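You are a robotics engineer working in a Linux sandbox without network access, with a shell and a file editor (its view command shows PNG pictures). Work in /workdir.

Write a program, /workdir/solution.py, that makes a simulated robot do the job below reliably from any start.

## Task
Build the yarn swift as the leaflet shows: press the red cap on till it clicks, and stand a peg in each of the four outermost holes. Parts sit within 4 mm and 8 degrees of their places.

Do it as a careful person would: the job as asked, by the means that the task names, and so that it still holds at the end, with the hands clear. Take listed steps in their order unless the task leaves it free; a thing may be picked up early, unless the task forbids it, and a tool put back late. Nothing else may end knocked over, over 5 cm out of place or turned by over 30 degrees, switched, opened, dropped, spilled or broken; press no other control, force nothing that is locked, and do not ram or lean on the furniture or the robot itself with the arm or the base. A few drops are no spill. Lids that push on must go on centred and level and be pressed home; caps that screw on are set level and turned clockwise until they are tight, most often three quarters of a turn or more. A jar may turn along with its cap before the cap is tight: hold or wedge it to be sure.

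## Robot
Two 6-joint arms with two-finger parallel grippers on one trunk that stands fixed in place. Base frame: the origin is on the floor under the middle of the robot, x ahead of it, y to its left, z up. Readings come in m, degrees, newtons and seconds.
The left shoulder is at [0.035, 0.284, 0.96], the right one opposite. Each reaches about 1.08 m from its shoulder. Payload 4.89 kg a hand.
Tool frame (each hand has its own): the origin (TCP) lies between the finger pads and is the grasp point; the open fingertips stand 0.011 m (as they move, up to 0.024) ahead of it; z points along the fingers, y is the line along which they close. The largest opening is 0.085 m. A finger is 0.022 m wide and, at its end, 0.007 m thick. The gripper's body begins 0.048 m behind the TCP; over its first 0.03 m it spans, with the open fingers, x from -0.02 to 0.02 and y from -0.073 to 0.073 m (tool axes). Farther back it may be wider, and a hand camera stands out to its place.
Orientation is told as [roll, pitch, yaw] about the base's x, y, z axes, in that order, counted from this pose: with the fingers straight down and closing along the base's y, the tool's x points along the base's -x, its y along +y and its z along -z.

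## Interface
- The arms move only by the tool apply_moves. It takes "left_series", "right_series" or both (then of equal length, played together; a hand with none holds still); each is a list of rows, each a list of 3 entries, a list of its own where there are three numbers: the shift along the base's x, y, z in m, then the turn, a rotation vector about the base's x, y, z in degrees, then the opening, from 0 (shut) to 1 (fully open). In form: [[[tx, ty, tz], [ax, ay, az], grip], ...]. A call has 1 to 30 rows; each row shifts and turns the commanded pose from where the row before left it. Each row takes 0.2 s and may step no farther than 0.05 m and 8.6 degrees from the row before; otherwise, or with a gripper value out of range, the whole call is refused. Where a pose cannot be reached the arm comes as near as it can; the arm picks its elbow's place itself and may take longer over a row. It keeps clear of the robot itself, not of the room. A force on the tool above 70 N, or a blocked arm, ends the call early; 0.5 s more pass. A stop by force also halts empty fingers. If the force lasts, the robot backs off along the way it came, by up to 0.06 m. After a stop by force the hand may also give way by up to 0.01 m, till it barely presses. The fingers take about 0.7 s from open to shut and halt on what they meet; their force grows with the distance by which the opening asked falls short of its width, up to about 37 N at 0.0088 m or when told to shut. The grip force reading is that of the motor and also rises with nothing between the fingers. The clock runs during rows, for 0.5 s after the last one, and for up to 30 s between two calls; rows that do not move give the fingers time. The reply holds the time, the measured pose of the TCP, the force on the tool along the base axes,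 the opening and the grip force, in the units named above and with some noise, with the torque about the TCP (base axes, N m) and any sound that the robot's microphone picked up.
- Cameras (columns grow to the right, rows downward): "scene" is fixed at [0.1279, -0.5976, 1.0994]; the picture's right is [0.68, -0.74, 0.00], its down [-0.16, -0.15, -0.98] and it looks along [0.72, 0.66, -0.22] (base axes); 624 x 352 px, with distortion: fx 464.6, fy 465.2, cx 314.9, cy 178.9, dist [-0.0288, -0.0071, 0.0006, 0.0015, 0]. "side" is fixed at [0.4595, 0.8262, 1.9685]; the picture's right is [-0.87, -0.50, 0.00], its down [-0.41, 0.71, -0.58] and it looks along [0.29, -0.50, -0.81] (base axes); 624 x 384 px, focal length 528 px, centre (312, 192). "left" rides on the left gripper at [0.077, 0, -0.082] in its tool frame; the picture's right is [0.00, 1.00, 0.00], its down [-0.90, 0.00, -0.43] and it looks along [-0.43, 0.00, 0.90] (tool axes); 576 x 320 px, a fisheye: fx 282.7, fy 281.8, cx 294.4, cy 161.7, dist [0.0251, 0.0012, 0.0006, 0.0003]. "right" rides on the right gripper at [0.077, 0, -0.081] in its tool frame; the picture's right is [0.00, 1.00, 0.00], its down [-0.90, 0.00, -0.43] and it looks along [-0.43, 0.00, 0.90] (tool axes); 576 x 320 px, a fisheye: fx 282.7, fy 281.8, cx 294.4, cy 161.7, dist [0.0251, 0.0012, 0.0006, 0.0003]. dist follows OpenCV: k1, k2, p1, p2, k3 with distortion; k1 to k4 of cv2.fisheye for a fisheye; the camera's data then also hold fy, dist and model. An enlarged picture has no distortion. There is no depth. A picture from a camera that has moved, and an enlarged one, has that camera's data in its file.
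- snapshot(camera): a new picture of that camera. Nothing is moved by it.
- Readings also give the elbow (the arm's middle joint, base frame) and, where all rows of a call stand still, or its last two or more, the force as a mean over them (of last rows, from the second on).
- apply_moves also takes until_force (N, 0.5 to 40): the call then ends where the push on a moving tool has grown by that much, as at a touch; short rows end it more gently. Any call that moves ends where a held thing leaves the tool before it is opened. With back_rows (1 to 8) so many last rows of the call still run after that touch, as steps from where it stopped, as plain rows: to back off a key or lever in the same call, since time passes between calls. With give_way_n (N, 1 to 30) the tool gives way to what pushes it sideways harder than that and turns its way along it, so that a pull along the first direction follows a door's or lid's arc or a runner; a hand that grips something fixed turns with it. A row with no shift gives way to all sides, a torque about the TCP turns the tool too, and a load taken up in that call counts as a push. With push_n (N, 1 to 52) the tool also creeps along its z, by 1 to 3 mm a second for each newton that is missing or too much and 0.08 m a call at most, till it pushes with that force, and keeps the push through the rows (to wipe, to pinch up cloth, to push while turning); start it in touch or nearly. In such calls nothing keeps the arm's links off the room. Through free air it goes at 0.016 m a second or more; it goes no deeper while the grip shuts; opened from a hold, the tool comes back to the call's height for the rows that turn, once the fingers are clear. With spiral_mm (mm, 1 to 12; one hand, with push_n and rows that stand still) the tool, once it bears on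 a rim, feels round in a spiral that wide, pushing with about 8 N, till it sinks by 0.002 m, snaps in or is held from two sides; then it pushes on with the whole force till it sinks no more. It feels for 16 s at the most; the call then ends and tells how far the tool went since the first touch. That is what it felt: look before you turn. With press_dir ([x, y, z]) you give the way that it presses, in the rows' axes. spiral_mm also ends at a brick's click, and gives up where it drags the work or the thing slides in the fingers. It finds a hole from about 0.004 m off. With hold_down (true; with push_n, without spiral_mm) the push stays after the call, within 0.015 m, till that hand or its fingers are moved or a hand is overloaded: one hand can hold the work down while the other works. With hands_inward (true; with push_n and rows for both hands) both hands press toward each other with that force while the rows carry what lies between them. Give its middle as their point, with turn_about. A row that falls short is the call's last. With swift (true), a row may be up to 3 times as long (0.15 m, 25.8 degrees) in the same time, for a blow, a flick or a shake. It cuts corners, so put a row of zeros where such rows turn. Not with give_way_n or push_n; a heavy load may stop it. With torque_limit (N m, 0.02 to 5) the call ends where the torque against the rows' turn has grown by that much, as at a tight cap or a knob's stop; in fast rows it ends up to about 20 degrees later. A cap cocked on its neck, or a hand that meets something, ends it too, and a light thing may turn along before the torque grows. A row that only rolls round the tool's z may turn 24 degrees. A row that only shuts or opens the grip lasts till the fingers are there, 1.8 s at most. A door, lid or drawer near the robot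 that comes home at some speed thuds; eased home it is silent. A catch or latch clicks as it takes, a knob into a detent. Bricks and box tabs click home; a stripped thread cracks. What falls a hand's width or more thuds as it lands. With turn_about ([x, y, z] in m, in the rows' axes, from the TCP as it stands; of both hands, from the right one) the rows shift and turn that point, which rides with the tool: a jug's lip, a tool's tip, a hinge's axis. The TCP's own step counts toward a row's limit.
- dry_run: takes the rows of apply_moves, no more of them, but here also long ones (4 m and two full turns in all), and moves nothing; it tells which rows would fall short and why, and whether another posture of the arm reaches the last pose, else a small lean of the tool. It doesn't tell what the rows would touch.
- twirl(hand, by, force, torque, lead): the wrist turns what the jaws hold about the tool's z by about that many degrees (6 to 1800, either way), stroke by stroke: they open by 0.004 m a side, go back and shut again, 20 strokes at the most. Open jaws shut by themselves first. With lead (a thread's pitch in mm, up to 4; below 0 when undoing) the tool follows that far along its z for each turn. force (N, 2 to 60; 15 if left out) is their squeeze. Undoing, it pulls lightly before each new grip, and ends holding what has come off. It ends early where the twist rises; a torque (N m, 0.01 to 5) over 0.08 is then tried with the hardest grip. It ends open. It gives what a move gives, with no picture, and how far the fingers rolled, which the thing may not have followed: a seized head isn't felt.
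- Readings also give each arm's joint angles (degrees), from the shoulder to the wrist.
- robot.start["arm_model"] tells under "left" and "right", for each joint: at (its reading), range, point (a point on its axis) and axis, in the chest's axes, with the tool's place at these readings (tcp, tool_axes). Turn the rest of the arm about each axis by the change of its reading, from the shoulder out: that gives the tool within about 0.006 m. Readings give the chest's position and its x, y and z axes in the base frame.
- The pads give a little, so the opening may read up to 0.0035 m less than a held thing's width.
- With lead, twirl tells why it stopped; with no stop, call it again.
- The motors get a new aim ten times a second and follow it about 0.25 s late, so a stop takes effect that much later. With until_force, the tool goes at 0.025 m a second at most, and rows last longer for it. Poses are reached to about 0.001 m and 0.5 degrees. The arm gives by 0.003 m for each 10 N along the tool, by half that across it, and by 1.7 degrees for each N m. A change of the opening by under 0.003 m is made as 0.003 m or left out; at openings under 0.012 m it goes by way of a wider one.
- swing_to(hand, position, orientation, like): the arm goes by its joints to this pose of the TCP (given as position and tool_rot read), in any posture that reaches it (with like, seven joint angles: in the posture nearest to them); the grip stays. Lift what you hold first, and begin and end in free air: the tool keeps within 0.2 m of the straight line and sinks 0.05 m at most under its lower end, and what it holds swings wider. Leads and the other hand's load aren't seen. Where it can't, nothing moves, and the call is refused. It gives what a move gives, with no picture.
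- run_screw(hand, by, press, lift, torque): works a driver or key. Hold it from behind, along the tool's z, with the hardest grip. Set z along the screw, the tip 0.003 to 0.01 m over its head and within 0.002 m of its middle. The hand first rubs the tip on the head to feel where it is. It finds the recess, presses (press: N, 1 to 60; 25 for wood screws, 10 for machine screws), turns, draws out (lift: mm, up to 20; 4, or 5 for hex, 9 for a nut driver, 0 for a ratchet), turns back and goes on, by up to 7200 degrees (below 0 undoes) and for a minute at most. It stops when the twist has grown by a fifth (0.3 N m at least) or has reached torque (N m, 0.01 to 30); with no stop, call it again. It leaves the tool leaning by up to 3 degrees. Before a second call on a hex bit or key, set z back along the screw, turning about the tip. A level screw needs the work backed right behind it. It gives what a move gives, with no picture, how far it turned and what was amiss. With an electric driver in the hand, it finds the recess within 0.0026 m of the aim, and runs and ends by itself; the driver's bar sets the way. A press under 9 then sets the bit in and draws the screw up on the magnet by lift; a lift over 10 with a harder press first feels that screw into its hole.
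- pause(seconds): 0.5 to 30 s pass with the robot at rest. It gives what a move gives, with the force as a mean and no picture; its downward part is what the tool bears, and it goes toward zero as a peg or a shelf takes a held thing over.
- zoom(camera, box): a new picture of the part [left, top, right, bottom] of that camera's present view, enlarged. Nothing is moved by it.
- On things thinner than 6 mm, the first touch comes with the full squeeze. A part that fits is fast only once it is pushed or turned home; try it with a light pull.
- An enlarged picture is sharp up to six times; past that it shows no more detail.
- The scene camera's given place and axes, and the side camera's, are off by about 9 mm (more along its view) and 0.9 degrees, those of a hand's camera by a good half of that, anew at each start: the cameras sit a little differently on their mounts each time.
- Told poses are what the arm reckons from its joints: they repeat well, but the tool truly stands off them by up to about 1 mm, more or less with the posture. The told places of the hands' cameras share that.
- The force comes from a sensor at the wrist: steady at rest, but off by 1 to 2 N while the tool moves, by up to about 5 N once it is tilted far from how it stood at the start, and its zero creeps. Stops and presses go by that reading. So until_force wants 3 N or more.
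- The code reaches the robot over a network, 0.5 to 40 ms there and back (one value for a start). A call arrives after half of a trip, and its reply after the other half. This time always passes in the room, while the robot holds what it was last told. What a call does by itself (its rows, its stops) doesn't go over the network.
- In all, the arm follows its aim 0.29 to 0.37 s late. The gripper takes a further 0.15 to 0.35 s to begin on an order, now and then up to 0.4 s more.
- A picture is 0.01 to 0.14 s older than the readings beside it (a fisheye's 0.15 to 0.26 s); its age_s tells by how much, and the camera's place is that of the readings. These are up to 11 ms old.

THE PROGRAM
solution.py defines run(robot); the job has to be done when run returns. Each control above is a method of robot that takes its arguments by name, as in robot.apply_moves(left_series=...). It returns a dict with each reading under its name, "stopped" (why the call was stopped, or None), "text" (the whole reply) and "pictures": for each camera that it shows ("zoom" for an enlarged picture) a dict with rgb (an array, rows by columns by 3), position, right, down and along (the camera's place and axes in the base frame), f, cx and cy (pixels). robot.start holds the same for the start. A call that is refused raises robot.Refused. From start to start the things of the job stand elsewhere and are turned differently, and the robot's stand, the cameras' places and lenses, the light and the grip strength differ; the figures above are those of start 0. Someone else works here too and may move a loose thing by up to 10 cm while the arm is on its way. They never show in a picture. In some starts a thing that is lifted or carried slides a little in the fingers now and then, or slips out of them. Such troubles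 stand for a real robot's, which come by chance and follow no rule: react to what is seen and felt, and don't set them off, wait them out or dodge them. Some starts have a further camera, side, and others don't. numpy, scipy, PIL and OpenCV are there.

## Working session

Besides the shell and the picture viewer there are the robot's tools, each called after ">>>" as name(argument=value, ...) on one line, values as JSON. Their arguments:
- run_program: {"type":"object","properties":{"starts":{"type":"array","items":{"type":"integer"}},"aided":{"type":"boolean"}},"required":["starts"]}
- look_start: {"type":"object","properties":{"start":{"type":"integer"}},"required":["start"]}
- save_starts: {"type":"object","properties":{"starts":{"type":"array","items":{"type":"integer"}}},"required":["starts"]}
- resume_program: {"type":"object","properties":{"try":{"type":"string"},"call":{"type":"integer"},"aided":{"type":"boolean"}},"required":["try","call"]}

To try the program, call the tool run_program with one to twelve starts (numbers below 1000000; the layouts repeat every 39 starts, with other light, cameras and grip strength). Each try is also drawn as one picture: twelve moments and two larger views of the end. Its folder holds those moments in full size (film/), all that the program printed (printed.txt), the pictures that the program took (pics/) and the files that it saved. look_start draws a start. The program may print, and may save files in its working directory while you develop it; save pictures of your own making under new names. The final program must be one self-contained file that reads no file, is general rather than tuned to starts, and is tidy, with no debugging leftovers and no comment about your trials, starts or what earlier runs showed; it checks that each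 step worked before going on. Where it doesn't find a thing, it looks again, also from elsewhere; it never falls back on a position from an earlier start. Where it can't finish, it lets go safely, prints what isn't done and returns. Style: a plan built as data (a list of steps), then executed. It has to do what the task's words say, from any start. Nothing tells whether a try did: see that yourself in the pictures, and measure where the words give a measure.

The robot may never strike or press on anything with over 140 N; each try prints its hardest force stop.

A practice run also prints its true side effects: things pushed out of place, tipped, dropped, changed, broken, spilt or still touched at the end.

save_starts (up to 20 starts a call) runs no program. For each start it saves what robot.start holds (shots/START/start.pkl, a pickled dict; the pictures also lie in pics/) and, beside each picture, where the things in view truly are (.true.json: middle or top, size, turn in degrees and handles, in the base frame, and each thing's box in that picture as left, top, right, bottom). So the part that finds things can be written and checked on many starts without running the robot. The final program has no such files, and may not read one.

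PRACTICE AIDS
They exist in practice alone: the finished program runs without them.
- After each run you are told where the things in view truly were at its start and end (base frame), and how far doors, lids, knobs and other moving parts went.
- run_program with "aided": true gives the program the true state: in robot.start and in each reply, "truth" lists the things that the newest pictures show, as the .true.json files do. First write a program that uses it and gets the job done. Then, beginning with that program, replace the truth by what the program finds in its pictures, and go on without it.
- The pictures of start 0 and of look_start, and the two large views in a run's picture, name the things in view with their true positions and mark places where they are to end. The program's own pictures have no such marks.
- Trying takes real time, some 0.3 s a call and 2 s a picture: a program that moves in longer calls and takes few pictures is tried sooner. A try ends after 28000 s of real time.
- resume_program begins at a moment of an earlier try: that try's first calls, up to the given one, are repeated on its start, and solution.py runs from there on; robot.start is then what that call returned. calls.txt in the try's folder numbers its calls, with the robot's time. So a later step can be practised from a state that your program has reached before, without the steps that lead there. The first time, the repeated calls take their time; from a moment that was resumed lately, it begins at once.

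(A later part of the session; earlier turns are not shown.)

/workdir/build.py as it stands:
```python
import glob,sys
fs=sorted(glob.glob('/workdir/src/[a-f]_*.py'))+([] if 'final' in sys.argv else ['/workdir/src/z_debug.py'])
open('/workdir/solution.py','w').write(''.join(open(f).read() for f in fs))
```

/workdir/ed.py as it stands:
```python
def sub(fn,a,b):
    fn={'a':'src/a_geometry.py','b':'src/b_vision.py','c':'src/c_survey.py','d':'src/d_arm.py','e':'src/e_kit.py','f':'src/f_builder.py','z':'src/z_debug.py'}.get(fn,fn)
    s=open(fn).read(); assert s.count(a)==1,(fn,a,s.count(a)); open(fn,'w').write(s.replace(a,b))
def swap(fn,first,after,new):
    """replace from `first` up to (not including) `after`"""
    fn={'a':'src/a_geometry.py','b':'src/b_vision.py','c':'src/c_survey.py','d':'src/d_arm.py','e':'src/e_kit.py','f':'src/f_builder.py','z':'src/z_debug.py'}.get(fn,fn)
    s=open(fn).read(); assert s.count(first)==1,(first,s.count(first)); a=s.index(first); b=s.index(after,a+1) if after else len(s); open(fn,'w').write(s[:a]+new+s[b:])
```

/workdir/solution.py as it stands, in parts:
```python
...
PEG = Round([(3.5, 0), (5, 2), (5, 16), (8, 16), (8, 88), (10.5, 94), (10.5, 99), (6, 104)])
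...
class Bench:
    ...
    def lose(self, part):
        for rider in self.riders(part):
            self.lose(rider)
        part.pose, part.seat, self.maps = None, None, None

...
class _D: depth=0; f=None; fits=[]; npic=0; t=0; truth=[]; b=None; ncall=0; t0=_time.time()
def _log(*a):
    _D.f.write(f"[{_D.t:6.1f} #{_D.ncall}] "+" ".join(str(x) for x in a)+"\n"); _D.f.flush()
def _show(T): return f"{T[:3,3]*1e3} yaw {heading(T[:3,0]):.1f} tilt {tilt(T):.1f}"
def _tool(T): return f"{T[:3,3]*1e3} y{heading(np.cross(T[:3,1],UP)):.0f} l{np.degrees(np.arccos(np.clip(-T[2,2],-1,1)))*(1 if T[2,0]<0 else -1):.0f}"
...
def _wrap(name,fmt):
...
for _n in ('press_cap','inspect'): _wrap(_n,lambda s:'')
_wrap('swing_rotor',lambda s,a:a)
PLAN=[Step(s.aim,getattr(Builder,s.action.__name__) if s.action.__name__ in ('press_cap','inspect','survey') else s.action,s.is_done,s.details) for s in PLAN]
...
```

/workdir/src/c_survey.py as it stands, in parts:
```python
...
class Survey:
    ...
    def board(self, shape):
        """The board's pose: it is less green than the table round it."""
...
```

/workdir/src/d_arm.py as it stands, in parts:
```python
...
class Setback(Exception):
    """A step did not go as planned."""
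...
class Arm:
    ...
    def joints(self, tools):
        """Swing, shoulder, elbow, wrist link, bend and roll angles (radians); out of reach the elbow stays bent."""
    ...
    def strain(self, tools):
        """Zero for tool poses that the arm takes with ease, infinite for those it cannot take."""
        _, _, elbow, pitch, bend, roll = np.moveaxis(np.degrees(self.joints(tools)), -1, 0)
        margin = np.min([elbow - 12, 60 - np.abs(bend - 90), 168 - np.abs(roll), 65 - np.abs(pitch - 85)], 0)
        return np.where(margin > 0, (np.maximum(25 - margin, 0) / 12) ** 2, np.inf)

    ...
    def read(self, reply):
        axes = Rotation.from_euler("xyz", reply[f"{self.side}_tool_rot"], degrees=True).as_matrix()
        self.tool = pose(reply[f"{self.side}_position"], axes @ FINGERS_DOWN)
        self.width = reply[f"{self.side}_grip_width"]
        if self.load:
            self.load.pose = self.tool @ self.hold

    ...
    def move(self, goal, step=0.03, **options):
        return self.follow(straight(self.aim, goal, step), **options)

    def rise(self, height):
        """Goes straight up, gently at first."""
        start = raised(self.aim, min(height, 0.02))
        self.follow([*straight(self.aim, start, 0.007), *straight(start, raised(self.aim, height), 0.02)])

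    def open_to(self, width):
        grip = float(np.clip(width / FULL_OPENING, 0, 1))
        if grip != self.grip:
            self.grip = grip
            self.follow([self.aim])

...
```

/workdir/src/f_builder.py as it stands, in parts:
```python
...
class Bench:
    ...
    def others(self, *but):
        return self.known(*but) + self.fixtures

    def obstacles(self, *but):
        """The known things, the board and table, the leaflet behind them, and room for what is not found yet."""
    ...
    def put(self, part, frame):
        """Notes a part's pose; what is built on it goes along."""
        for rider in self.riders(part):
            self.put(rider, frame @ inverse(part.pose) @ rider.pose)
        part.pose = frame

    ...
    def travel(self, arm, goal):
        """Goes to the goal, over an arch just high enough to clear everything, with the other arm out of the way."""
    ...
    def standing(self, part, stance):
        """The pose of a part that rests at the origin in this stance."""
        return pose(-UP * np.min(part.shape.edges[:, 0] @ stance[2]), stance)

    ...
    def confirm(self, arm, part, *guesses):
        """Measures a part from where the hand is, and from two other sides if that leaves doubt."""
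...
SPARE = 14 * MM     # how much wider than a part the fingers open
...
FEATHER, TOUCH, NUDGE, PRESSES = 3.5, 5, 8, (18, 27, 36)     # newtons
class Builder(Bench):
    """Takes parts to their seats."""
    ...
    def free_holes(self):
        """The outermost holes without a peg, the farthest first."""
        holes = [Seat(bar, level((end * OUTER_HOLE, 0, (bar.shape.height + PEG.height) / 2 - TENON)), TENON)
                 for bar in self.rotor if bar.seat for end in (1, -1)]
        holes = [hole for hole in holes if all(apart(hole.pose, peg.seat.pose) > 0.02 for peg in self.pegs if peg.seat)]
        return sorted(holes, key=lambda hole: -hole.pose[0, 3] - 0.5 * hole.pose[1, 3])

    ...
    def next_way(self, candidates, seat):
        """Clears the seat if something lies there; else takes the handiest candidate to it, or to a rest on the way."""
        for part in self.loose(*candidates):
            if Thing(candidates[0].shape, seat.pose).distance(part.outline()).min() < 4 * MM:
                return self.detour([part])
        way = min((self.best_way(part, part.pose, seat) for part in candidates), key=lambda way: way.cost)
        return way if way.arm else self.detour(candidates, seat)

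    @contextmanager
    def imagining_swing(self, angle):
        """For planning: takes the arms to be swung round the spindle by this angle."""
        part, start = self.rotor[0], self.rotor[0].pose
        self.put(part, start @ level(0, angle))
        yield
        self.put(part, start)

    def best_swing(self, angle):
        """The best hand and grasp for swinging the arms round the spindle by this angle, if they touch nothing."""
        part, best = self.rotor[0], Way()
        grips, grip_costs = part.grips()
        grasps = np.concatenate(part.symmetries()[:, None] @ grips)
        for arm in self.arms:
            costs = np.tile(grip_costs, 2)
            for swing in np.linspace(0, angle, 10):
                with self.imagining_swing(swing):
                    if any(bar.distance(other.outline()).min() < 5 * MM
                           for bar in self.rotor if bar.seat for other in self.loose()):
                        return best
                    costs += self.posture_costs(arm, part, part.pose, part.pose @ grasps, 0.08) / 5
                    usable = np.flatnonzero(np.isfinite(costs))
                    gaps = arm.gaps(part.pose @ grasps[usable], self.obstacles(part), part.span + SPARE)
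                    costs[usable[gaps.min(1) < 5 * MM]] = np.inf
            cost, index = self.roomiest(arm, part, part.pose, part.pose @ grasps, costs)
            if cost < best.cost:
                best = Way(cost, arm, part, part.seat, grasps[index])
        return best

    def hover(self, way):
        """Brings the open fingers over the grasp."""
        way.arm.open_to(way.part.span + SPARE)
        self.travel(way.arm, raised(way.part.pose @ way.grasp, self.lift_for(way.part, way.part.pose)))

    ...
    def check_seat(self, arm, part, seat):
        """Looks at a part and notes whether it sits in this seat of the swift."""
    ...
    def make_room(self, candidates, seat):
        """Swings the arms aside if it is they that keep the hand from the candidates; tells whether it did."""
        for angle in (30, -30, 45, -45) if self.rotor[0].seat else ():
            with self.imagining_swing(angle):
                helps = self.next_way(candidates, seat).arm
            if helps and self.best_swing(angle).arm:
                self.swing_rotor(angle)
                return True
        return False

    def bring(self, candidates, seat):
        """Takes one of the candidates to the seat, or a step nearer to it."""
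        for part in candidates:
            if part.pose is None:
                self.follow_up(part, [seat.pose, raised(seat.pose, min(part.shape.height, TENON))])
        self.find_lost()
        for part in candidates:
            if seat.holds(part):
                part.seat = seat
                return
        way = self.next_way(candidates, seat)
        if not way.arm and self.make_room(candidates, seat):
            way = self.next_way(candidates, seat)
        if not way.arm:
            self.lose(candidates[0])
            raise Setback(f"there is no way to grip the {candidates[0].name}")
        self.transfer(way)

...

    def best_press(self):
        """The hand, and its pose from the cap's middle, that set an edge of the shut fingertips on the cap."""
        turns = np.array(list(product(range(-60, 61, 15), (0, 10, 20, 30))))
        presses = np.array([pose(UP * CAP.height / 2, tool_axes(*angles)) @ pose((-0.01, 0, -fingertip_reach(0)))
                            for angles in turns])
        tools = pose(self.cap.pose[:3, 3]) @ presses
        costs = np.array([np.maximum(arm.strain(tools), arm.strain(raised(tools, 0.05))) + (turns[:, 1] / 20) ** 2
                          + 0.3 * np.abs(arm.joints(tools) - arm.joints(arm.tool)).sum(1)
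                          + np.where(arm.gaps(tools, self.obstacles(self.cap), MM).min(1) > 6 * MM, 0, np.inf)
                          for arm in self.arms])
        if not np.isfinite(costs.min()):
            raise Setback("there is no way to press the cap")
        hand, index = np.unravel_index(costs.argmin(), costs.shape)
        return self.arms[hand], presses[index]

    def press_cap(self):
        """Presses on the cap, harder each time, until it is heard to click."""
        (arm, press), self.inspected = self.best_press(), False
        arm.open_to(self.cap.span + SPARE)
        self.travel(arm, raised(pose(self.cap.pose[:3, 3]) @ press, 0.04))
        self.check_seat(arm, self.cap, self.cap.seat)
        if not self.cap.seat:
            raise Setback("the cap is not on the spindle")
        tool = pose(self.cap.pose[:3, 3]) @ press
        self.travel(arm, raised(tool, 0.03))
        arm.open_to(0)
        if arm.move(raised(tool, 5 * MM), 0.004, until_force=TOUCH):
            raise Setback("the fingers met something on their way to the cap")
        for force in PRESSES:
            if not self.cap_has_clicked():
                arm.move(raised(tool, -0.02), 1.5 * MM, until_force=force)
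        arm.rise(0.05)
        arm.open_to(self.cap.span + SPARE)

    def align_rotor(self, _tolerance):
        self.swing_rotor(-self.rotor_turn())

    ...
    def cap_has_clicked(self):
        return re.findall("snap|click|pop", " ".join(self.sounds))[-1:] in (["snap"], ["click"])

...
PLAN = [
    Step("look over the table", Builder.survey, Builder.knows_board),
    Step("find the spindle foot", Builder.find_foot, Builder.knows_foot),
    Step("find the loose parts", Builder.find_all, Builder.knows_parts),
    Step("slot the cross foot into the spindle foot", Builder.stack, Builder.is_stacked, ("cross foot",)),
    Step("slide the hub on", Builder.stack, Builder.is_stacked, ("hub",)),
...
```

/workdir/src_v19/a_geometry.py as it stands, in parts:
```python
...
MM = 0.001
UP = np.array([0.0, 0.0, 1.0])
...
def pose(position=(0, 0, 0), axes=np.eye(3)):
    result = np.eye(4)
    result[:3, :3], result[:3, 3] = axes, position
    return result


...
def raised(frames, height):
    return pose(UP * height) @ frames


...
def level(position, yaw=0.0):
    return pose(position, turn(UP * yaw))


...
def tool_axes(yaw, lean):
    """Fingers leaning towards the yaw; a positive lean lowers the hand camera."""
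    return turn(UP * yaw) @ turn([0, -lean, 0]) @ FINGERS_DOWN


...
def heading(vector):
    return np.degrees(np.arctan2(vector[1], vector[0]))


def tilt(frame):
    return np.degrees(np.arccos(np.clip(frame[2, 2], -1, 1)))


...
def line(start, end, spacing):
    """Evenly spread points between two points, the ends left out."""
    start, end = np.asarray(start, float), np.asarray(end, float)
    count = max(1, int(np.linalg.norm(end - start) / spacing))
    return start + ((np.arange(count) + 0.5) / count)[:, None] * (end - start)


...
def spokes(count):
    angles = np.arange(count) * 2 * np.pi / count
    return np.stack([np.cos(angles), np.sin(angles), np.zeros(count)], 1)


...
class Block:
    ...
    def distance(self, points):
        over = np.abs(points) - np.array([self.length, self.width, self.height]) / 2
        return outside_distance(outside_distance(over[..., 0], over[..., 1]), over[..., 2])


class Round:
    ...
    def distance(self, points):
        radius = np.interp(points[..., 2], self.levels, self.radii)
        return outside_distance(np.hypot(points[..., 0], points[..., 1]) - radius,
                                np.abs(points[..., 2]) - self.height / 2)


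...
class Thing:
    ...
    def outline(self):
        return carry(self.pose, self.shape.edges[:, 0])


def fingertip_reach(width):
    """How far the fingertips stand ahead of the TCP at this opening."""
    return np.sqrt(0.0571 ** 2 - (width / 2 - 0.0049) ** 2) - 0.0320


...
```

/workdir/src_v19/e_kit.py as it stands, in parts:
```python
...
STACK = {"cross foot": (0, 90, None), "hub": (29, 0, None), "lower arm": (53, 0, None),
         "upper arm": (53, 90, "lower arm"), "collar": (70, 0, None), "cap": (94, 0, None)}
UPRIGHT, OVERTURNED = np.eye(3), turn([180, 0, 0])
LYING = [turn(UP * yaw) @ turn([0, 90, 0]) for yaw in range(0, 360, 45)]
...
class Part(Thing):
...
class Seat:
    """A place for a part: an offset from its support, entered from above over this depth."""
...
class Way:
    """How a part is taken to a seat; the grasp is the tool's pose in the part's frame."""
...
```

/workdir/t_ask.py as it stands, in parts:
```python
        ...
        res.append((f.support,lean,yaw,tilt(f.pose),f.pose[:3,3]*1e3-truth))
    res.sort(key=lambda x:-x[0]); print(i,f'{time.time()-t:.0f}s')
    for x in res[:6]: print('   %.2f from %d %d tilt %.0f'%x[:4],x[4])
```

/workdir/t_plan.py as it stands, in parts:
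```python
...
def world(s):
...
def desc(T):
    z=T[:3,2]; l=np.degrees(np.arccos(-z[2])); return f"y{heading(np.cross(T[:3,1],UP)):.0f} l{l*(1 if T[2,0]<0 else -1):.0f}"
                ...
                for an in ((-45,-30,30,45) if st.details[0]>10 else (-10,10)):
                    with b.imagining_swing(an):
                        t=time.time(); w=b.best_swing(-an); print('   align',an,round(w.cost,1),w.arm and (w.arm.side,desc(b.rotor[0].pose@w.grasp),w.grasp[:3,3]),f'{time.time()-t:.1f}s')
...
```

```bash
cd /workdir; cat t_plan.py; python3 - <<'E'
from ed import *
swap('f',"    @contextmanager\n    def imagining_swing","    def best_swing",'''    @contextmanager
    def imagining(self, part, frame):
        """For planning: takes the part to have this pose, and what is built on it to have gone along."""
        start = part.pose
        self.put(part, frame)
        yield
        self.put(part, start)

''')
sub('f',"with self.imagining_swing(swing):","with self.imagining(part, part.pose @ level(0, swing)):")
sub('f',"with self.imagining_swing(angle):","with self.imagining(self.rotor[0], self.rotor[0].pose @ level(0, angle)):")
swap('f',"    def best_press(self):","    def press_cap(self):","")
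sub('f',"    def hover(self, way):",'''    def best_press(self, part, shift=0 * UP):
        """The best hand and pose from a part's middle to set the shut fingertips on it and draw it by the shift."""
        turns, best = np.array(list(product(range(-120, 121, 15), range(0, 51, 10)))), Way()
        column = line(0 * UP, 0.06 * UP, 0.2 * MM)
        top = column[np.argmax(part.distance(part.pose[:3, 3] + column) > 0)]
        presses = np.array([pose(top, tool_axes(*angles)) @ pose((-0.01, 0, -fingertip_reach(0))) for angles in turns])
        tools = pose(part.pose[:3, 3]) @ presses
        for arm in self.arms:
            costs = (turns[:, 1] / 20) ** 2 + 0.3 * np.abs(arm.joints(tools) - arm.joints(arm.tool)).sum(1)
            for offset in (0 * UP, 0.025 * UP, 0.05 * UP, shift / 2, shift, shift + 0.05 * UP):
                gaps = arm.gaps(pose(offset) @ tools, self.obstacles(part), MM).min(1) / MM
                costs += arm.strain(pose(offset) @ tools) / 6 + np.where(gaps > 2.5, np.maximum(8 - gaps, 0), np.inf)
            if costs.min() < best.cost:
                best = Way(costs.min(), arm, part, part.seat, presses[costs.argmin()])
        return best

    def poise(self, way):
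        """Brings the shut fingertips just over a part; returns the tool pose in which they touch it."""
        tool, self.inspected = pose(way.part.pose[:3, 3]) @ way.grasp, False
        way.arm.open_to(0)
        self.travel(way.arm, raised(tool, 0.03))
        if way.arm.move(raised(tool, 5 * MM), 0.004, until_force=TOUCH):
            raise Setback(f"the fingers met something on their way to the {way.part.name}")
        return tool

    def hover(self, way):''')
swap('f',"    def press_cap(self):","    def align_rotor",'''    def press_cap(self):
        """Presses on the cap, harder each time, until it is heard to click."""
        way = self.best_press(self.cap)
        if not way.arm:
            raise Setback("there is no way to press the cap")
        way.arm.open_to(self.cap.span + SPARE)
        self.travel(way.arm, raised(pose(self.cap.pose[:3, 3]) @ way.grasp, 0.04))
        self.check_seat(way.arm, self.cap, self.cap.seat)
        if not self.cap.seat:
            raise Setback("the cap is not on the spindle")
        tool = self.poise(way)
        for force in PRESSES:
            if not self.cap_has_clicked():
                way.arm.move(raised(tool, -0.02), 1.5 * MM, until_force=force)
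        way.arm.rise(0.05)
        way.arm.open_to(self.cap.span + SPARE)

''')
sub('f',"    def bring(self, candidates, seat):",'''    def drag(self, way, shift):
        """Draws a part over the board under the fingertips."""
        arm, part = way.arm, way.part
        arm.move(raised(self.poise(way), -5 * MM), 1.2 * MM, until_force=FEATHER)
        arm.move(pose(shift) @ arm.aim, 0.004, push_n=TOUCH, press_dir=[0, 0, -1])
        arm.rise(0.06)
        arm.open_to(part.span + SPARE)
        self.put(part, pose(shift) @ part.pose)
        self.confirm(arm, part)

    def draw_out(self, candidates, seat):
        """Drags one of the candidates from where the fingers cannot get round it; tells whether it did."""
        for length, part, direction in product((0.04, 0.08), candidates, spokes(16)):
            shift = length * direction
            swept = part.outline()[::3] + line(0 * UP, 1.1 * shift, 5 * MM)[:, None]
            room = min(thing.distance(swept).min() for thing in (self.board, *self.others(part)))
            if not part.is_bar and room > -2 * MM and self.board.distance(part.pose[:3, 3] + shift) < 0.035:
                way = self.best_press(part, shift)
                with self.imagining(part, pose(shift) @ part.pose):
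                    helps = way.arm and self.next_way([part], seat).arm
                if helps:
                    self.drag(way, shift)
                    return True
        return False

    def bring(self, candidates, seat):''')
sub('f',"if not way.arm and self.make_room(candidates, seat):","if not way.arm and (self.make_room(candidates, seat) or self.draw_out(candidates, seat)):")
E
sed -i 's/with b.imagining_swing(an)/with b.imagining(b.rotor[0],b.rotor[0].pose@level(0,an))/' t_lie.py; python3 build.py; awk 'length>120{print FILENAME": "FNR": "length}' src/[a-f]*.py
```

```text
exec(open('dev.py').read()); from truth import *
def world(s):
    class R: start=pickle.load(open(f'shots/{s}/start.pkl','rb'))
    b=Builder(R); T,sp=truth_of(s); b.height=.749
    b.board.pose=level((sp[0]+.005,sp[1],.7445)); b.foot.pose=level((*sp,.763),-45); k=0
    for t in T:
        n={'cross foot':'cross foot','swift hub':'hub','brass collar':'collar','spindle cap':'cap'}.get(t['name'])
        P=level(t['centre'],t['yaw'] if n=='cross foot' else 0)
        if t['name']=='swift arm': n='lower arm' if t['tilt']<90 else 'upper arm'
        elif t['name']=='yarn peg': k+=1; n=f'peg {k}'
        elif n and t['tilt']>60: P=level(t['centre'],t['yaw'])@pose(0,LYING[0])
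        elif n and t['tilt']>5: P=P@pose(0,turn([0,-t['tilt'],0]))
        if n: b.parts[n].pose=P
    b.find_all(); return b
def desc(T):
    z=T[:3,2]; l=np.degrees(np.arccos(-z[2])); return f"y{heading(np.cross(T[:3,1],UP)):.0f} l{l*(1 if T[2,0]<0 else -1):.0f}"
def fake(self,way):
    way.arm.load,way.arm.hold=way.part,inverse(way.grasp); way.twist=self.best_twist(way.arm,way.seat); way.arm.load=None
    a,b=way.part.pose@way.grasp,way.seat.pose@way.twist@way.grasp
    near=min((Thing(way.part.shape,way.seat.pose).distance(o.outline()).min(),o.name) for o in self.loose(way.part)) if self.loose(way.part) else (1,)
    if near[0]<0.02: print('      NEAR',near)
    print(f"   {way.part.name:10s} {way.arm.side[0]} cost {way.cost:.1f} pick {desc(a)} place {desc(b)} at {way.seat.pose[:2,3]} tcp {way.grasp[:3,3]*1e3} {'REST' if way.seat.support is self.board else ''} {time.time()-self.t:.1f}s"); self.t=time.time()
    way.part.pose=way.seat.pose@way.twist; way.part.seat=None if way.seat.support is self.board else way.seat
    if way.part.is_on_edge: P=levelled(way.part.pose); P[2,3]=.749+way.part.shape.height/2; way.part.pose=P
if __name__=='__main__':
  Builder.transfer=fake
  for s in map(int,sys.argv[1:]):
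    b=world(s); print(s,b.foot.pose[:2,3]); b.t=time.time()
    for st in PLAN[3:-2]:
        try:
            if st.action is Builder.press_cap: a,p=b.best_press(); print('   press',a.side,desc(p)); continue
            if st.action is Builder.align_rotor: 
                for an in ((-45,-30,30,45) if st.details[0]>10 else (-10,10)):
                    with b.imagining_swing(an):
                        t=time.time(); w=b.best_swing(-an); print('   align',an,round(w.cost,1),w.arm and (w.arm.side,desc(b.rotor[0].pose@w.grasp),w.grasp[:3,3]),f'{time.time()-t:.1f}s')
                continue
            for _ in range(4):
                if not st.is_done(b,*st.details): st.action(b,*st.details)
        except Setback as e: print('   FAIL',st.aim,e)
```

```bash
cd /workdir; python3 - <<'E'
from ed import *
swap('f',"    def draw_out(self","    def bring(self",'''    def can_slide(self, part, shift):
        """Whether a round part can slide by the shift without running into anything or far off the board."""
        swept = part.outline() + np.linspace(0, 1.1, 20)[:, None, None] * shift
        gaps = np.array([thing.distance(swept).min(1) for thing in (self.board, *self.others(part))])
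        is_free = np.all(gaps > np.minimum(gaps[:, :1], 0) - MM)
        return is_free and not part.is_bar and self.board.distance(part.pose[:3, 3] + shift) < 0.035

    def draw_out(self, candidates, seat):
        """Drags one of the candidates from where the fingers cannot get round it; tells whether it did."""
        for shift, part in product(np.r_[0.04 * spokes(16), 0.08 * spokes(16)], candidates):
            if self.can_slide(part, shift) and (way := self.best_press(part, shift)).arm:
                with self.imagining(part, pose(shift) @ part.pose):
                    helps = self.next_way([part], seat).arm
                if helps:
                    self.drag(way, shift)
                    return True
        return False

''')
E
sed -i 's/a,p=b.best_press(); print(.   press.,a.side,desc(p))/w=b.best_press(b.cap); print("   press",w.arm.side,desc(w.grasp),round(w.cost,1))/; s/with b.imagining_swing(an)/with b.imagining(b.rotor[0],b.rotor[0].pose@level(0,an))/' t_plan.py
cat > t_drag.py <<'E'
exec(open('t_plan.py').read().split("if __name__")[0])
# parts dropped anywhere near their way, rolled until they touch: can the planner get them to their seats?
import io,contextlib
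rng=np.random.default_rng(int(sys.argv[1])); N=int(sys.argv[2]); Builder.transfer=fake; Builder.lose=lambda s,p:None
acts=[]
def sw(s,a): acts.append('swing'); s.put(s.rotor[0],s.rotor[0].pose@level(0,a))
def dr(s,w,sh): acts.append(f'drag {desc(w.grasp)} {w.arm.side} {sh[:2]*1e3}'); w.part.pose=pose(sh)@w.part.pose
Builder.swing_rotor=sw; Builder.drag=dr
G={}; _g=Part.grips
def grips(s):
    if s.shape not in G: G[s.shape]=_g(s)
    return G[s.shape]
Part.grips=grips
res=Counter()
for k in range(N):
    s=int(rng.integers(20)); b=world(s); b.t=time.time(); name=str(rng.choice(['hub','collar','cap','peg']))
    for n,(h,yaw,mate) in STACK.items():
        if n==name: break
        p=b.parts[n]; p.seat=Seat(b.foot,level(UP*h*MM,yaw),0,b.parts.get(mate)); p.pose=p.seat.pose
    if name=='peg':
        order=rng.permutation(4)
        for j in order[:3]: p=b.pegs[j]; p.seat=b.free_holes()[0]; p.pose=p.seat.pose
        part=b.pegs[order[3]]; st=[x for x in PLAN if x.details==(4,) and x.action is Builder.stand_peg][0]
    else: part=b.parts[name]; st=[x for x in PLAN if x.details==(name,)][0]
    S=LYING[0] if name=='peg' else [UPRIGHT,LYING[0],OVERTURNED][rng.integers(3)]
    a,e=part.pose[:2,3],b.foot.pose[:2,3]
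    gap=lambda P:min(o.distance(Thing(part.shape,P).outline()).min() for o in b.others(part))
    while True:
        xy=a+(e-a)*rng.uniform(0,1)+rng.normal(size=2)*.035
        on=b.board.distance(np.r_[xy,.745][None])[0]<0
        P=level((*xy,.7485 if on else .7405),rng.uniform(-180,180))@b.standing(part,S)
        if gap(P)>0: break
    d=P[:3,1]*.001
    for _ in range(int(rng.exponential(30))):
        if gap(pose(d)@P)<0: break
        P=pose(d)@P
    part.pose=P; acts.clear(); n=0; t=time.time()
    try:
        with contextlib.redirect_stdout(io.StringIO()):
            while not st.is_done(b,*st.details) and n<6: st.action(b,*st.details); n+=1
        r='ok' if st.is_done(b,*st.details) else 'LOOP'
    except Setback as ex: r='FAIL'
    res[r,tuple(sorted({x.split()[0] for x in acts}))]+=1
    if r!='ok' or acts:
        near=min(b.others(part),key=lambda o:o.distance(Thing(part.shape,P).outline()).min())
        print(s,name,'tilt',round(tilt(P)),r,n,acts,'xy',(P-b.foot.pose)[:2,3]*1e3,'axis',round(heading(P[:3,2])),'gap',round(gap(P)*1e3,1),getattr(near,'name','rack'),f'{time.time()-t:.0f}s',flush=True)
print(res)
E
(timeout 560 python3 t_drag.py 1 60 > tmp/d1.txt 2>&1 &) ; timeout 560 python3 t_drag.py 2 60 > tmp/d2.txt 2>&1; sleep 5; cat tmp/d1.txt tmp/d2.txt
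```

```text
19 collar tilt 90 ok 1 ['swing'] xy [-111.41 -123.26] axis -17 gap 18.9 cross foot 10s
4 cap tilt 180 ok 2 ['drag y-90 l50 left [28.28 28.28]'] xy [ 9.58 59.21] axis -46 gap 0.1 cross foot 9s
15 collar tilt 90 ok 1 ['swing'] xy [-120.36 -144.76] axis -39 gap 41.7 cross foot 12s
12 collar tilt 0 ok 1 ['swing'] xy [ 142.43 -137.41] axis 0 gap 52.9 spindle foot 4s
14 cap tilt 90 ok 2 ['drag y-45 l-0 right [40.  0.]'] xy [ -70.27 -117.39] axis 22 gap 0.7 cross foot 15s
7 cap tilt 180 ok 2 ['drag y-45 l20 left [36.96 15.31]'] xy [98.19 -7.99] axis -53 gap 28.8 spindle foot 10s
7 collar tilt 0 ok 1 ['drag y105 l50 right [ 15.31 -36.96]'] xy [ -7.45 -60.79] axis 0 gap 0.7 cross foot 22s
<string>:16: RuntimeWarning: invalid value encountered in arccos
<string>:16: RuntimeWarning: invalid value encountered in arccos
0 collar tilt 180 ok 1 ['drag y120 l-0 left [28.28 28.28]'] xy [18.33 70.82] axis -67 gap 0.1 cross foot 19s
16 cap tilt 90 ok 2 ['drag y45 l40 right [-15.31 -36.96]'] xy [ 26.   -78.22] axis 32 gap 2.0 spindle foot 16s
17 cap tilt 90 ok 2 ['drag y30 l30 right [-15.31  36.96]'] xy [ -42.43 -317.22] axis -107 gap 0.7 rack 23s
4 cap tilt 180 ok 3 ['drag y90 l40 right [ 28.28 -28.28]'] xy [ 11.01 -61.41] axis 28 gap 0.6 spindle foot 10s
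10 cap tilt 0 ok 1 ['drag y105 l50 right [ 15.31 -36.96]'] xy [ -7.94 -57.48] axis 0 gap 0.0 cross foot 34s
4 cap tilt 90 FAIL 0 [] xy [ 138.46 -135.64] axis -90 gap 35.5 lower arm 10s
13 cap tilt 90 ok 1 ['drag y15 l10 right [40.  0.]'] xy [ -15.26 -133.59] axis -87 gap 44.4 cross foot 16s
Counter({('ok', ()): 53, ('ok', ('drag',)): 6, ('FAIL', ()): 1})
```

```bash
cd /workdir; python3 - <<'E'
from ed import *
sub('z',"_wrap('swing_rotor',lambda s,a:a)","_wrap('swing_rotor',lambda s,a:a); _wrap('drag',lambda s,w,sh:f'{w.part.name} {w.arm.side} {_show(w.part.pose)} press {_tool(w.grasp)} by {sh*1e3}'); _wrap('draw_out',lambda s,c,seat:'')")
E
cat > hack_corner.py <<'E'

# ---- DEV: forced drops into the corners between the feet
_place=Builder.place; _todo=[]
def _p2(s,arm,seat):
    global _rng
    if not _D.__dict__.get('seeded'):
        _D.seeded=1; _rng=np.random.default_rng(int(arm.lens['rgb'].sum())+SEED); _todo.extend(NAMES)
    p=arm.load; key=p.name if p.shape is not PEG else 'peg'
    if key in _todo:
        _todo.remove(key)
        for _ in range(20):
            a=np.radians(_rng.choice([180,-90,90,-90])+_rng.normal()*6); r=_rng.uniform(.058,.07)+(.01 if key in('hub','peg') else 0)
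            spot=s.foot.pose[:3,3]+np.array([r*np.cos(a),r*np.sin(a),0]); spot[2]=s.height+p.shape.height/2+.035
            for _ in range(12):
                t=pose(spot-p.pose[:3,3])@arm.tool
                if arm.gaps(t[None],s.obstacles()).min()>.006 and arm.gaps(t[None],s.obstacles(),p.span+.006).min()>.006: break
                spot[2]+=.008
            if np.isfinite(arm.strain(t[None]))[0]: break
        s.travel(arm,t); arm.load=None; arm.open_to(p.span+.006); _log('DROPPED',p.name,spot*1e3); arm.rise(.07)
        s.lose(p); raise Setback('forced drop')
    return _place(s,arm,seat)
Builder.place=_p2
E
python3 build.py; echo "SEED=1; NAMES=['hub','collar','cap','peg']" >> solution.py; cat hack_corner.py >> solution.py; cat tmp/d1.txt | tail -3
```

```text
7 collar tilt 0 ok 1 ['drag y105 l50 right [ 15.31 -36.96]'] xy [ -7.45 -60.79] axis 0 gap 0.7 cross foot 22s
<string>:16: RuntimeWarning: invalid value encountered in arccos
1 collar tilt 90 ok 2 ['drag y-90 l-0 right [-15.31 -36.96]'] xy [  0.4  -55.02] axis 63 gap 0.4 cross foot 68s
```

>>> run_program(starts=[117,118,119,120,121,122,123,124], aided=true)

```text
start 117: the program ran to its end; ended at 1051 s after 480 calls; force stops 0; side effects: none; picture: runs/021_start117/film.png
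truly, at the start (base frame, m): cross foot middle [0.875, 0.335, 0.763], turned 0.0 degrees; swift hub middle [0.932, -0.288, 0.764], turned 162.0 degrees; brass collar middle [0.711, -0.158, 0.757], turned -136.0 degrees; swift arm middle [0.9, 0.413, 0.768], turned 0.0 degrees; swift arm middle [0.9, 0.477, 0.768], turned 0.0 degrees; yarn peg middle [0.875, -0.13, 0.803], turned -90.0 degrees; yarn peg middle [0.875, -0.18, 0.803], turned -90.0 degrees; yarn peg middle [0.875, -0.23, 0.803], turned -90.0 degrees; yarn peg middle [0.875, -0.28, 0.803], turned -90.0 degrees; spindle cap middle [0.909, -0.067, 0.76], turned 50.0 degrees
truly, at the end (base frame, m): cross foot middle [0.884, 0.096, 0.763], turned 45.0 degrees; swift hub middle [0.885, 0.096, 0.792], turned -179.0 degrees; brass collar middle [0.884, 0.096, 0.833], turned 175.0 degrees; swift arm middle [0.884, 0.096, 0.816], turned -45.0 degrees; swift arm middle [0.885, 0.096, 0.816], turned 46.0 degrees; yarn peg middle [0.78, -0.011, 0.861], turned -79.0 degrees; yarn peg middle [0.99, 0.203, 0.861], turned -57.0 degrees; yarn peg middle [0.778, 0.201, 0.861], turned -60.0 degrees; yarn peg middle [0.991, -0.01, 0.861], turned -73.0 degrees; spindle cap middle [0.884, 0.096, 0.853], turned 85.0 degrees
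slide the hub on: forced drop
slide the hub on: the hub is not where it was
slide the collar on: forced drop
set the cap on: forced drop
stand peg 1: forced drop
The yarn swift is built.

start 118: the program ran to its end; ended at 1775 s after 739 calls; force stops 0; side effects: none; picture: runs/021_start118/film.png
truly, at the start (base frame, m): cross foot middle [0.772, 0.224, 0.763], turned 166.0 degrees; swift hub middle [0.635, -0.164, 0.761], turned -131.0 degrees; brass collar middle [0.765, -0.166, 0.757], turned -74.0 degrees; swift arm middle [0.85, 0.363, 0.768], turned 0.0 degrees; swift arm middle [0.85, 0.427, 0.768], turned 0.0 degrees; yarn peg middle [0.825, -0.18, 0.803], turned -90.0 degrees; yarn peg middle [0.825, -0.23, 0.803], turned -90.0 degrees; yarn peg middle [0.825, -0.28, 0.803], turned -90.0 degrees; yarn peg middle [0.825, -0.33, 0.803], turned -90.0 degrees; spindle cap middle [0.874, -0.342, 0.76], turned -138.0 degrees
truly, at the end (base frame, m): cross foot middle [0.834, 0.045, 0.763], turned -135.0 degrees; swift hub middle [0.834, 0.044, 0.792], turned -110.0 degrees; brass collar middle [0.834, 0.045, 0.833], turned -116.0 degrees; swift arm middle [0.834, 0.045, 0.816], turned -44.0 degrees; swift arm middle [0.834, 0.045, 0.816], turned 46.0 degrees; yarn peg middle [0.763, 0.047, 0.801], turned -81.0 degrees; yarn peg middle [0.825, -0.23, 0.803], turned -90.0 degrees; yarn peg middle [0.825, -0.28, 0.803], turned -90.0 degrees; yarn peg middle [0.825, -0.33, 0.803], turned -90.0 degrees; spindle cap middle [0.834, 0.045, 0.853], turned -125.0 degrees
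slide the hub on: forced drop
slide the collar on: forced drop
set the cap on: forced drop
set the cap on: the cap is not where it was
stand peg 1: forced drop
stand peg 1: the peg 2 is not to be found
stand peg 1: the peg 2 is not to be found
stand peg 1: the peg 2 is not to be found
stand peg 1: the peg 2 is not to be found
stand peg 1: the peg 2 is not to be found
stand peg 1: the peg 2 is not to be found
stand peg 1: the peg 2 is not to be found
Not done: stand peg 1; stand peg 2; stand peg 3; stand peg 4; look over the finished swift; take the hands away

start 119: the program ran to its end; ended at 983 s after 447 calls; force stops 0; side effects: none; picture: runs/021_start119/film.png
truly, at the start (base frame, m): cross foot middle [0.83, 0.298, 0.763], turned 27.0 degrees; swift hub middle [0.66, -0.005, 0.764], turned 170.0 degrees; brass collar middle [0.917, -0.103, 0.757], turned -5.0 degrees; swift arm middle [0.85, 0.413, 0.768], turned 0.0 degrees; swift arm middle [0.85, 0.477, 0.768], turned 0.0 degrees; yarn peg middle [0.825, -0.13, 0.803], turned -90.0 degrees; yarn peg middle [0.825, -0.18, 0.803], turned -90.0 degrees; yarn peg middle [0.825, -0.23, 0.803], turned -90.0 degrees; yarn peg middle [0.825, -0.28, 0.803], turned -90.0 degrees; spindle cap middle [0.784, -0.405, 0.753], turned 137.0 degrees; spindle foot middle [0.835, 0.095, 0.802], turned -45.0 degrees; yarn swift project board middle [0.84, 0.095, 0.753], turned -90.0 degrees
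truly, at the end (base frame, m): cross foot middle [0.835, 0.095, 0.763], turned 45.0 degrees; swift hub middle [0.835, 0.095, 0.792], turned -135.0 degrees; brass collar middle [0.835, 0.095, 0.833], turned -36.0 degrees; swift arm middle [0.836, 0.095, 0.816], turned -45.0 degrees; swift arm middle [0.836, 0.095, 0.816], turned 46.0 degrees; yarn peg middle [0.732, -0.013, 0.861], turned -171.0 degrees; yarn peg middle [0.939, 0.204, 0.861], turned -55.0 degrees; yarn peg middle [0.73, 0.201, 0.861], turned -45.0 degrees; yarn peg middle [0.942, -0.011, 0.861], turned -87.0 degrees; spindle cap middle [0.835, 0.095, 0.853], turned 11.0 degrees
slide the hub on: forced drop
slide the collar on: forced drop
set the cap on: the hand did not get where it was sent
set the cap on: the cap is not where it was
stand peg 1: forced drop
The yarn swift is built.

start 120: the program ran to its end; ended at 1070 s after 485 calls; force stops 0; side effects: none; picture: runs/021_start120/film.png
truly, at the start (base frame, m): cross foot middle [0.905, 0.28, 0.763], turned -170.0 degrees; swift hub middle [0.874, -0.392, 0.764], turned -169.0 degrees; brass collar middle [0.938, -0.196, 0.757], turned 176.0 degrees; swift arm middle [0.9, 0.363, 0.768], turned 0.0 degrees; swift arm middle [0.9, 0.427, 0.768], turned 0.0 degrees; yarn peg middle [0.875, -0.18, 0.803], turned -90.0 degrees; yarn peg middle [0.875, -0.23, 0.803], turned -90.0 degrees; yarn peg middle [0.875, -0.28, 0.803], turned -90.0 degrees; yarn peg middle [0.875, -0.33, 0.803], turned -90.0 degrees; spindle cap middle [0.739, -0.376, 0.76], turned -108.0 degrees
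truly, at the end (base frame, m): cross foot middle [0.885, 0.045, 0.763], turned -135.0 degrees; swift hub middle [0.885, 0.045, 0.792], turned 179.0 degrees; brass collar middle [0.885, 0.045, 0.833], turned 173.0 degrees; swift arm middle [0.885, 0.045, 0.816], turned -45.0 degrees; swift arm middle [0.885, 0.044, 0.816], turned 45.0 degrees; yarn peg middle [0.78, -0.062, 0.861], turned 7.0 degrees; yarn peg middle [0.99, 0.152, 0.861], turned -56.0 degrees; yarn peg middle [0.99, -0.062, 0.861], turned -57.0 degrees; yarn peg middle [0.78, 0.152, 0.861], turned -60.0 degrees; spindle cap middle [0.885, 0.045, 0.853], turned 151.0 degrees
slot the cross foot into the spindle foot: the cross foot left the fingers
slide the hub on: forced drop
slide the collar on: forced drop
set the cap on: forced drop
stand peg 1: forced drop
The yarn swift is built.

start 121: the program ran to its end; ended at 512 s after 269 calls; force stops 0; side effects: none; picture: runs/021_start121/film.png
truly, at the start (base frame, m): cross foot middle [0.875, 0.285, 0.763], turned 0.0 degrees; swift hub middle [0.824, -0.288, 0.764], turned -7.0 degrees; brass collar middle [0.717, 0.026, 0.757], turned -111.0 degrees; swift arm middle [0.9, 0.363, 0.768], turned 0.0 degrees; swift arm middle [0.9, 0.427, 0.768], turned 0.0 degrees; yarn peg middle [0.875, -0.18, 0.803], turned -90.0 degrees; yarn peg middle [0.875, -0.23, 0.803], turned -90.0 degrees; yarn peg middle [0.875, -0.28, 0.803], turned -90.0 degrees; yarn peg middle [0.875, -0.33, 0.803], turned -90.0 degrees; spindle cap middle [0.997, -0.095, 0.76], turned -156.0 degrees
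truly, at the end (base frame, m): cross foot middle [0.925, 0.305, 0.763], turned 0.0 degrees; swift hub middle [0.824, -0.288, 0.764], turned -7.0 degrees; brass collar middle [0.717, 0.026, 0.757], turned -111.0 degrees; swift arm middle [0.9, 0.363, 0.768], turned 0.0 degrees; swift arm middle [0.9, 0.427, 0.768], turned 0.0 degrees; yarn peg middle [0.875, -0.18, 0.803], turned -90.0 degrees; yarn peg middle [0.875, -0.23, 0.803], turned -90.0 degrees; yarn peg middle [0.875, -0.28, 0.803], turned -90.0 degrees; yarn peg middle [0.875, -0.33, 0.803], turned -90.0 degrees; spindle cap middle [0.997, -0.095, 0.76], turned -156.0 degrees
slot the cross foot into the spindle foot: the cross foot is not where it was
slot the cross foot into the spindle foot: there is no way to grip the cross foot
slot the cross foot into the spindle foot: there is no way to grip the cross foot
slot the cross foot into the spindle foot: there is no way to grip the cross foot
slot the cross foot into the spindle foot: there is no way to grip the cross foot
slot the cross foot into the spindle foot: there is no way to grip the cross foot
slot the cross foot into the spindle foot: there is no way to grip the cross foot
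slot the cross foot into the spindle foot: there is no way to grip the cross foot
Not done: slot the cross foot into the spindle foot; slide the hub on; lay the first arm on, notch up; slot the second arm into it; slide the collar on; set the cap on; press the cap till it clicks; bring the arms near the feet; stand peg 1; stand peg 2; stand peg 3; stand peg 4; leave the arms over the feet; look over the finished swift; take the hands away

start 122: the program ran to its end; ended at 1090 s after 468 calls; force stops 0; side effects: none; picture: runs/021_start122/film.png
truly, at the start (base frame, m): cross foot middle [0.778, 0.228, 0.763], turned 0.0 degrees; swift hub middle [0.661, -0.098, 0.764], turned -148.0 degrees; brass collar middle [0.906, -0.323, 0.757], turned 123.0 degrees; swift arm middle [0.85, 0.363, 0.768], turned 0.0 degrees; swift arm middle [0.85, 0.427, 0.768], turned 0.0 degrees; yarn peg middle [0.825, -0.18, 0.803], turned -90.0 degrees; yarn peg middle [0.825, -0.23, 0.803], turned -90.0 degrees; yarn peg middle [0.825, -0.28, 0.803], turned -90.0 degrees; yarn peg middle [0.825, -0.33, 0.803], turned -90.0 degrees; spindle cap middle [0.773, -0.257, 0.76], turned 38.0 degrees; spindle foot middle [0.835, 0.045, 0.802], turned -45.0 degrees; yarn swift project board middle [0.84, 0.045, 0.753], turned -90.0 degrees
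truly, at the end (base frame, m): cross foot middle [0.835, 0.045, 0.763], turned 45.0 degrees; swift hub middle [0.836, 0.045, 0.792], turned -121.0 degrees; brass collar middle [0.835, 0.045, 0.833], turned -120.0 degrees; swift arm middle [0.835, 0.046, 0.816], turned -45.0 degrees; swift arm middle [0.835, 0.045, 0.816], turned 46.0 degrees; yarn peg middle [0.731, -0.062, 0.861], turned 169.0 degrees; yarn peg middle [0.94, 0.152, 0.861], turned -59.0 degrees; yarn peg middle [0.941, -0.061, 0.861], turned -62.0 degrees; yarn peg middle [0.729, 0.152, 0.861], turned -61.0 degrees; spindle cap middle [0.835, 0.045, 0.853], turned 87.0 degrees
slide the hub on: forced drop
slide the collar on: forced drop
slide the collar on: the collar is not where it was
set the cap on: forced drop
stand peg 1: forced drop
The yarn swift is built.

start 123: the program ran to its end; ended at 1195 s after 523 calls; force stops 0; side effects: none; picture: runs/021_start123/film.png
truly, at the start (base frame, m): cross foot middle [0.737, 0.23, 0.762], turned -17.0 degrees; swift hub middle [0.898, -0.135, 0.764], turned 59.0 degrees; brass collar middle [0.764, -0.34, 0.757], turned 123.0 degrees; swift arm middle [0.85, 0.363, 0.768], turned 0.0 degrees; swift arm middle [0.85, 0.427, 0.768], turned 0.0 degrees; yarn peg middle [0.825, -0.18, 0.803], turned -90.0 degrees; yarn peg middle [0.825, -0.23, 0.803], turned -90.0 degrees; yarn peg middle [0.825, -0.28, 0.803], turned -90.0 degrees; yarn peg middle [0.825, -0.33, 0.803], turned -90.0 degrees; spindle cap middle [0.652, -0.299, 0.76], turned 93.0 degrees
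truly, at the end (base frame, m): cross foot middle [0.835, 0.045, 0.763], turned 45.0 degrees; swift hub middle [0.836, 0.045, 0.792], turned -117.0 degrees; brass collar middle [0.835, 0.045, 0.833], turned 111.0 degrees; swift arm middle [0.836, 0.045, 0.816], turned -45.0 degrees; swift arm middle [0.836, 0.045, 0.816], turned 44.0 degrees; yarn peg middle [0.943, 0.149, 0.861], turned -126.0 degrees; yarn peg middle [0.728, -0.06, 0.861], turned 22.0 degrees; yarn peg middle [0.942, -0.061, 0.861], turned -58.0 degrees; yarn peg middle [0.73, 0.151, 0.861], turned -60.0 degrees; spindle cap middle [0.836, 0.045, 0.853], turned 126.0 degrees
slide the hub on: forced drop
slide the hub on: the hub left the fingers
slide the collar on: forced drop
set the cap on: forced drop
stand peg 1: forced drop
stand peg 1: the peg 1 left the fingers
The yarn swift is built.

start 124: the program ran to its end; ended at 1016 s after 447 calls; force stops 0; side effects: none; picture: runs/021_start124/film.png
truly, at the start (base frame, m): cross foot middle [0.718, 0.276, 0.762], turned -169.0 degrees; swift hub middle [0.656, -0.227, 0.764], turned -47.0 degrees; brass collar middle [0.674, -0.392, 0.757], turned 0.0 degrees; swift arm middle [0.85, 0.363, 0.768], turned 0.0 degrees; swift arm middle [0.85, 0.427, 0.768], turned 0.0 degrees; yarn peg middle [0.825, -0.18, 0.803], turned -90.0 degrees; yarn peg middle [0.825, -0.23, 0.803], turned -90.0 degrees; yarn peg middle [0.825, -0.28, 0.803], turned -90.0 degrees; yarn peg middle [0.825, -0.33, 0.803], turned -90.0 degrees; spindle cap middle [0.908, -0.136, 0.76], turned -143.0 degrees
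truly, at the end (base frame, m): cross foot middle [0.835, 0.044, 0.763], turned -135.0 degrees; swift hub middle [0.836, 0.045, 0.792], turned -62.0 degrees; brass collar middle [0.835, 0.045, 0.833], turned -89.0 degrees; swift arm middle [0.835, 0.045, 0.816], turned -45.0 degrees; swift arm middle [0.836, 0.045, 0.816], turned 46.0 degrees; yarn peg middle [0.731, -0.063, 0.861], turned -22.0 degrees; yarn peg middle [0.94, 0.152, 0.861], turned -59.0 degrees; yarn peg middle [0.942, -0.061, 0.861], turned -62.0 degrees; yarn peg middle [0.729, 0.15, 0.861], turned -59.0 degrees; spindle cap middle [0.835, 0.045, 0.853], turned 129.0 degrees
slide the hub on: forced drop
slide the collar on: forced drop
set the cap on: forced drop
stand peg 1: forced drop
The yarn swift is built.
```

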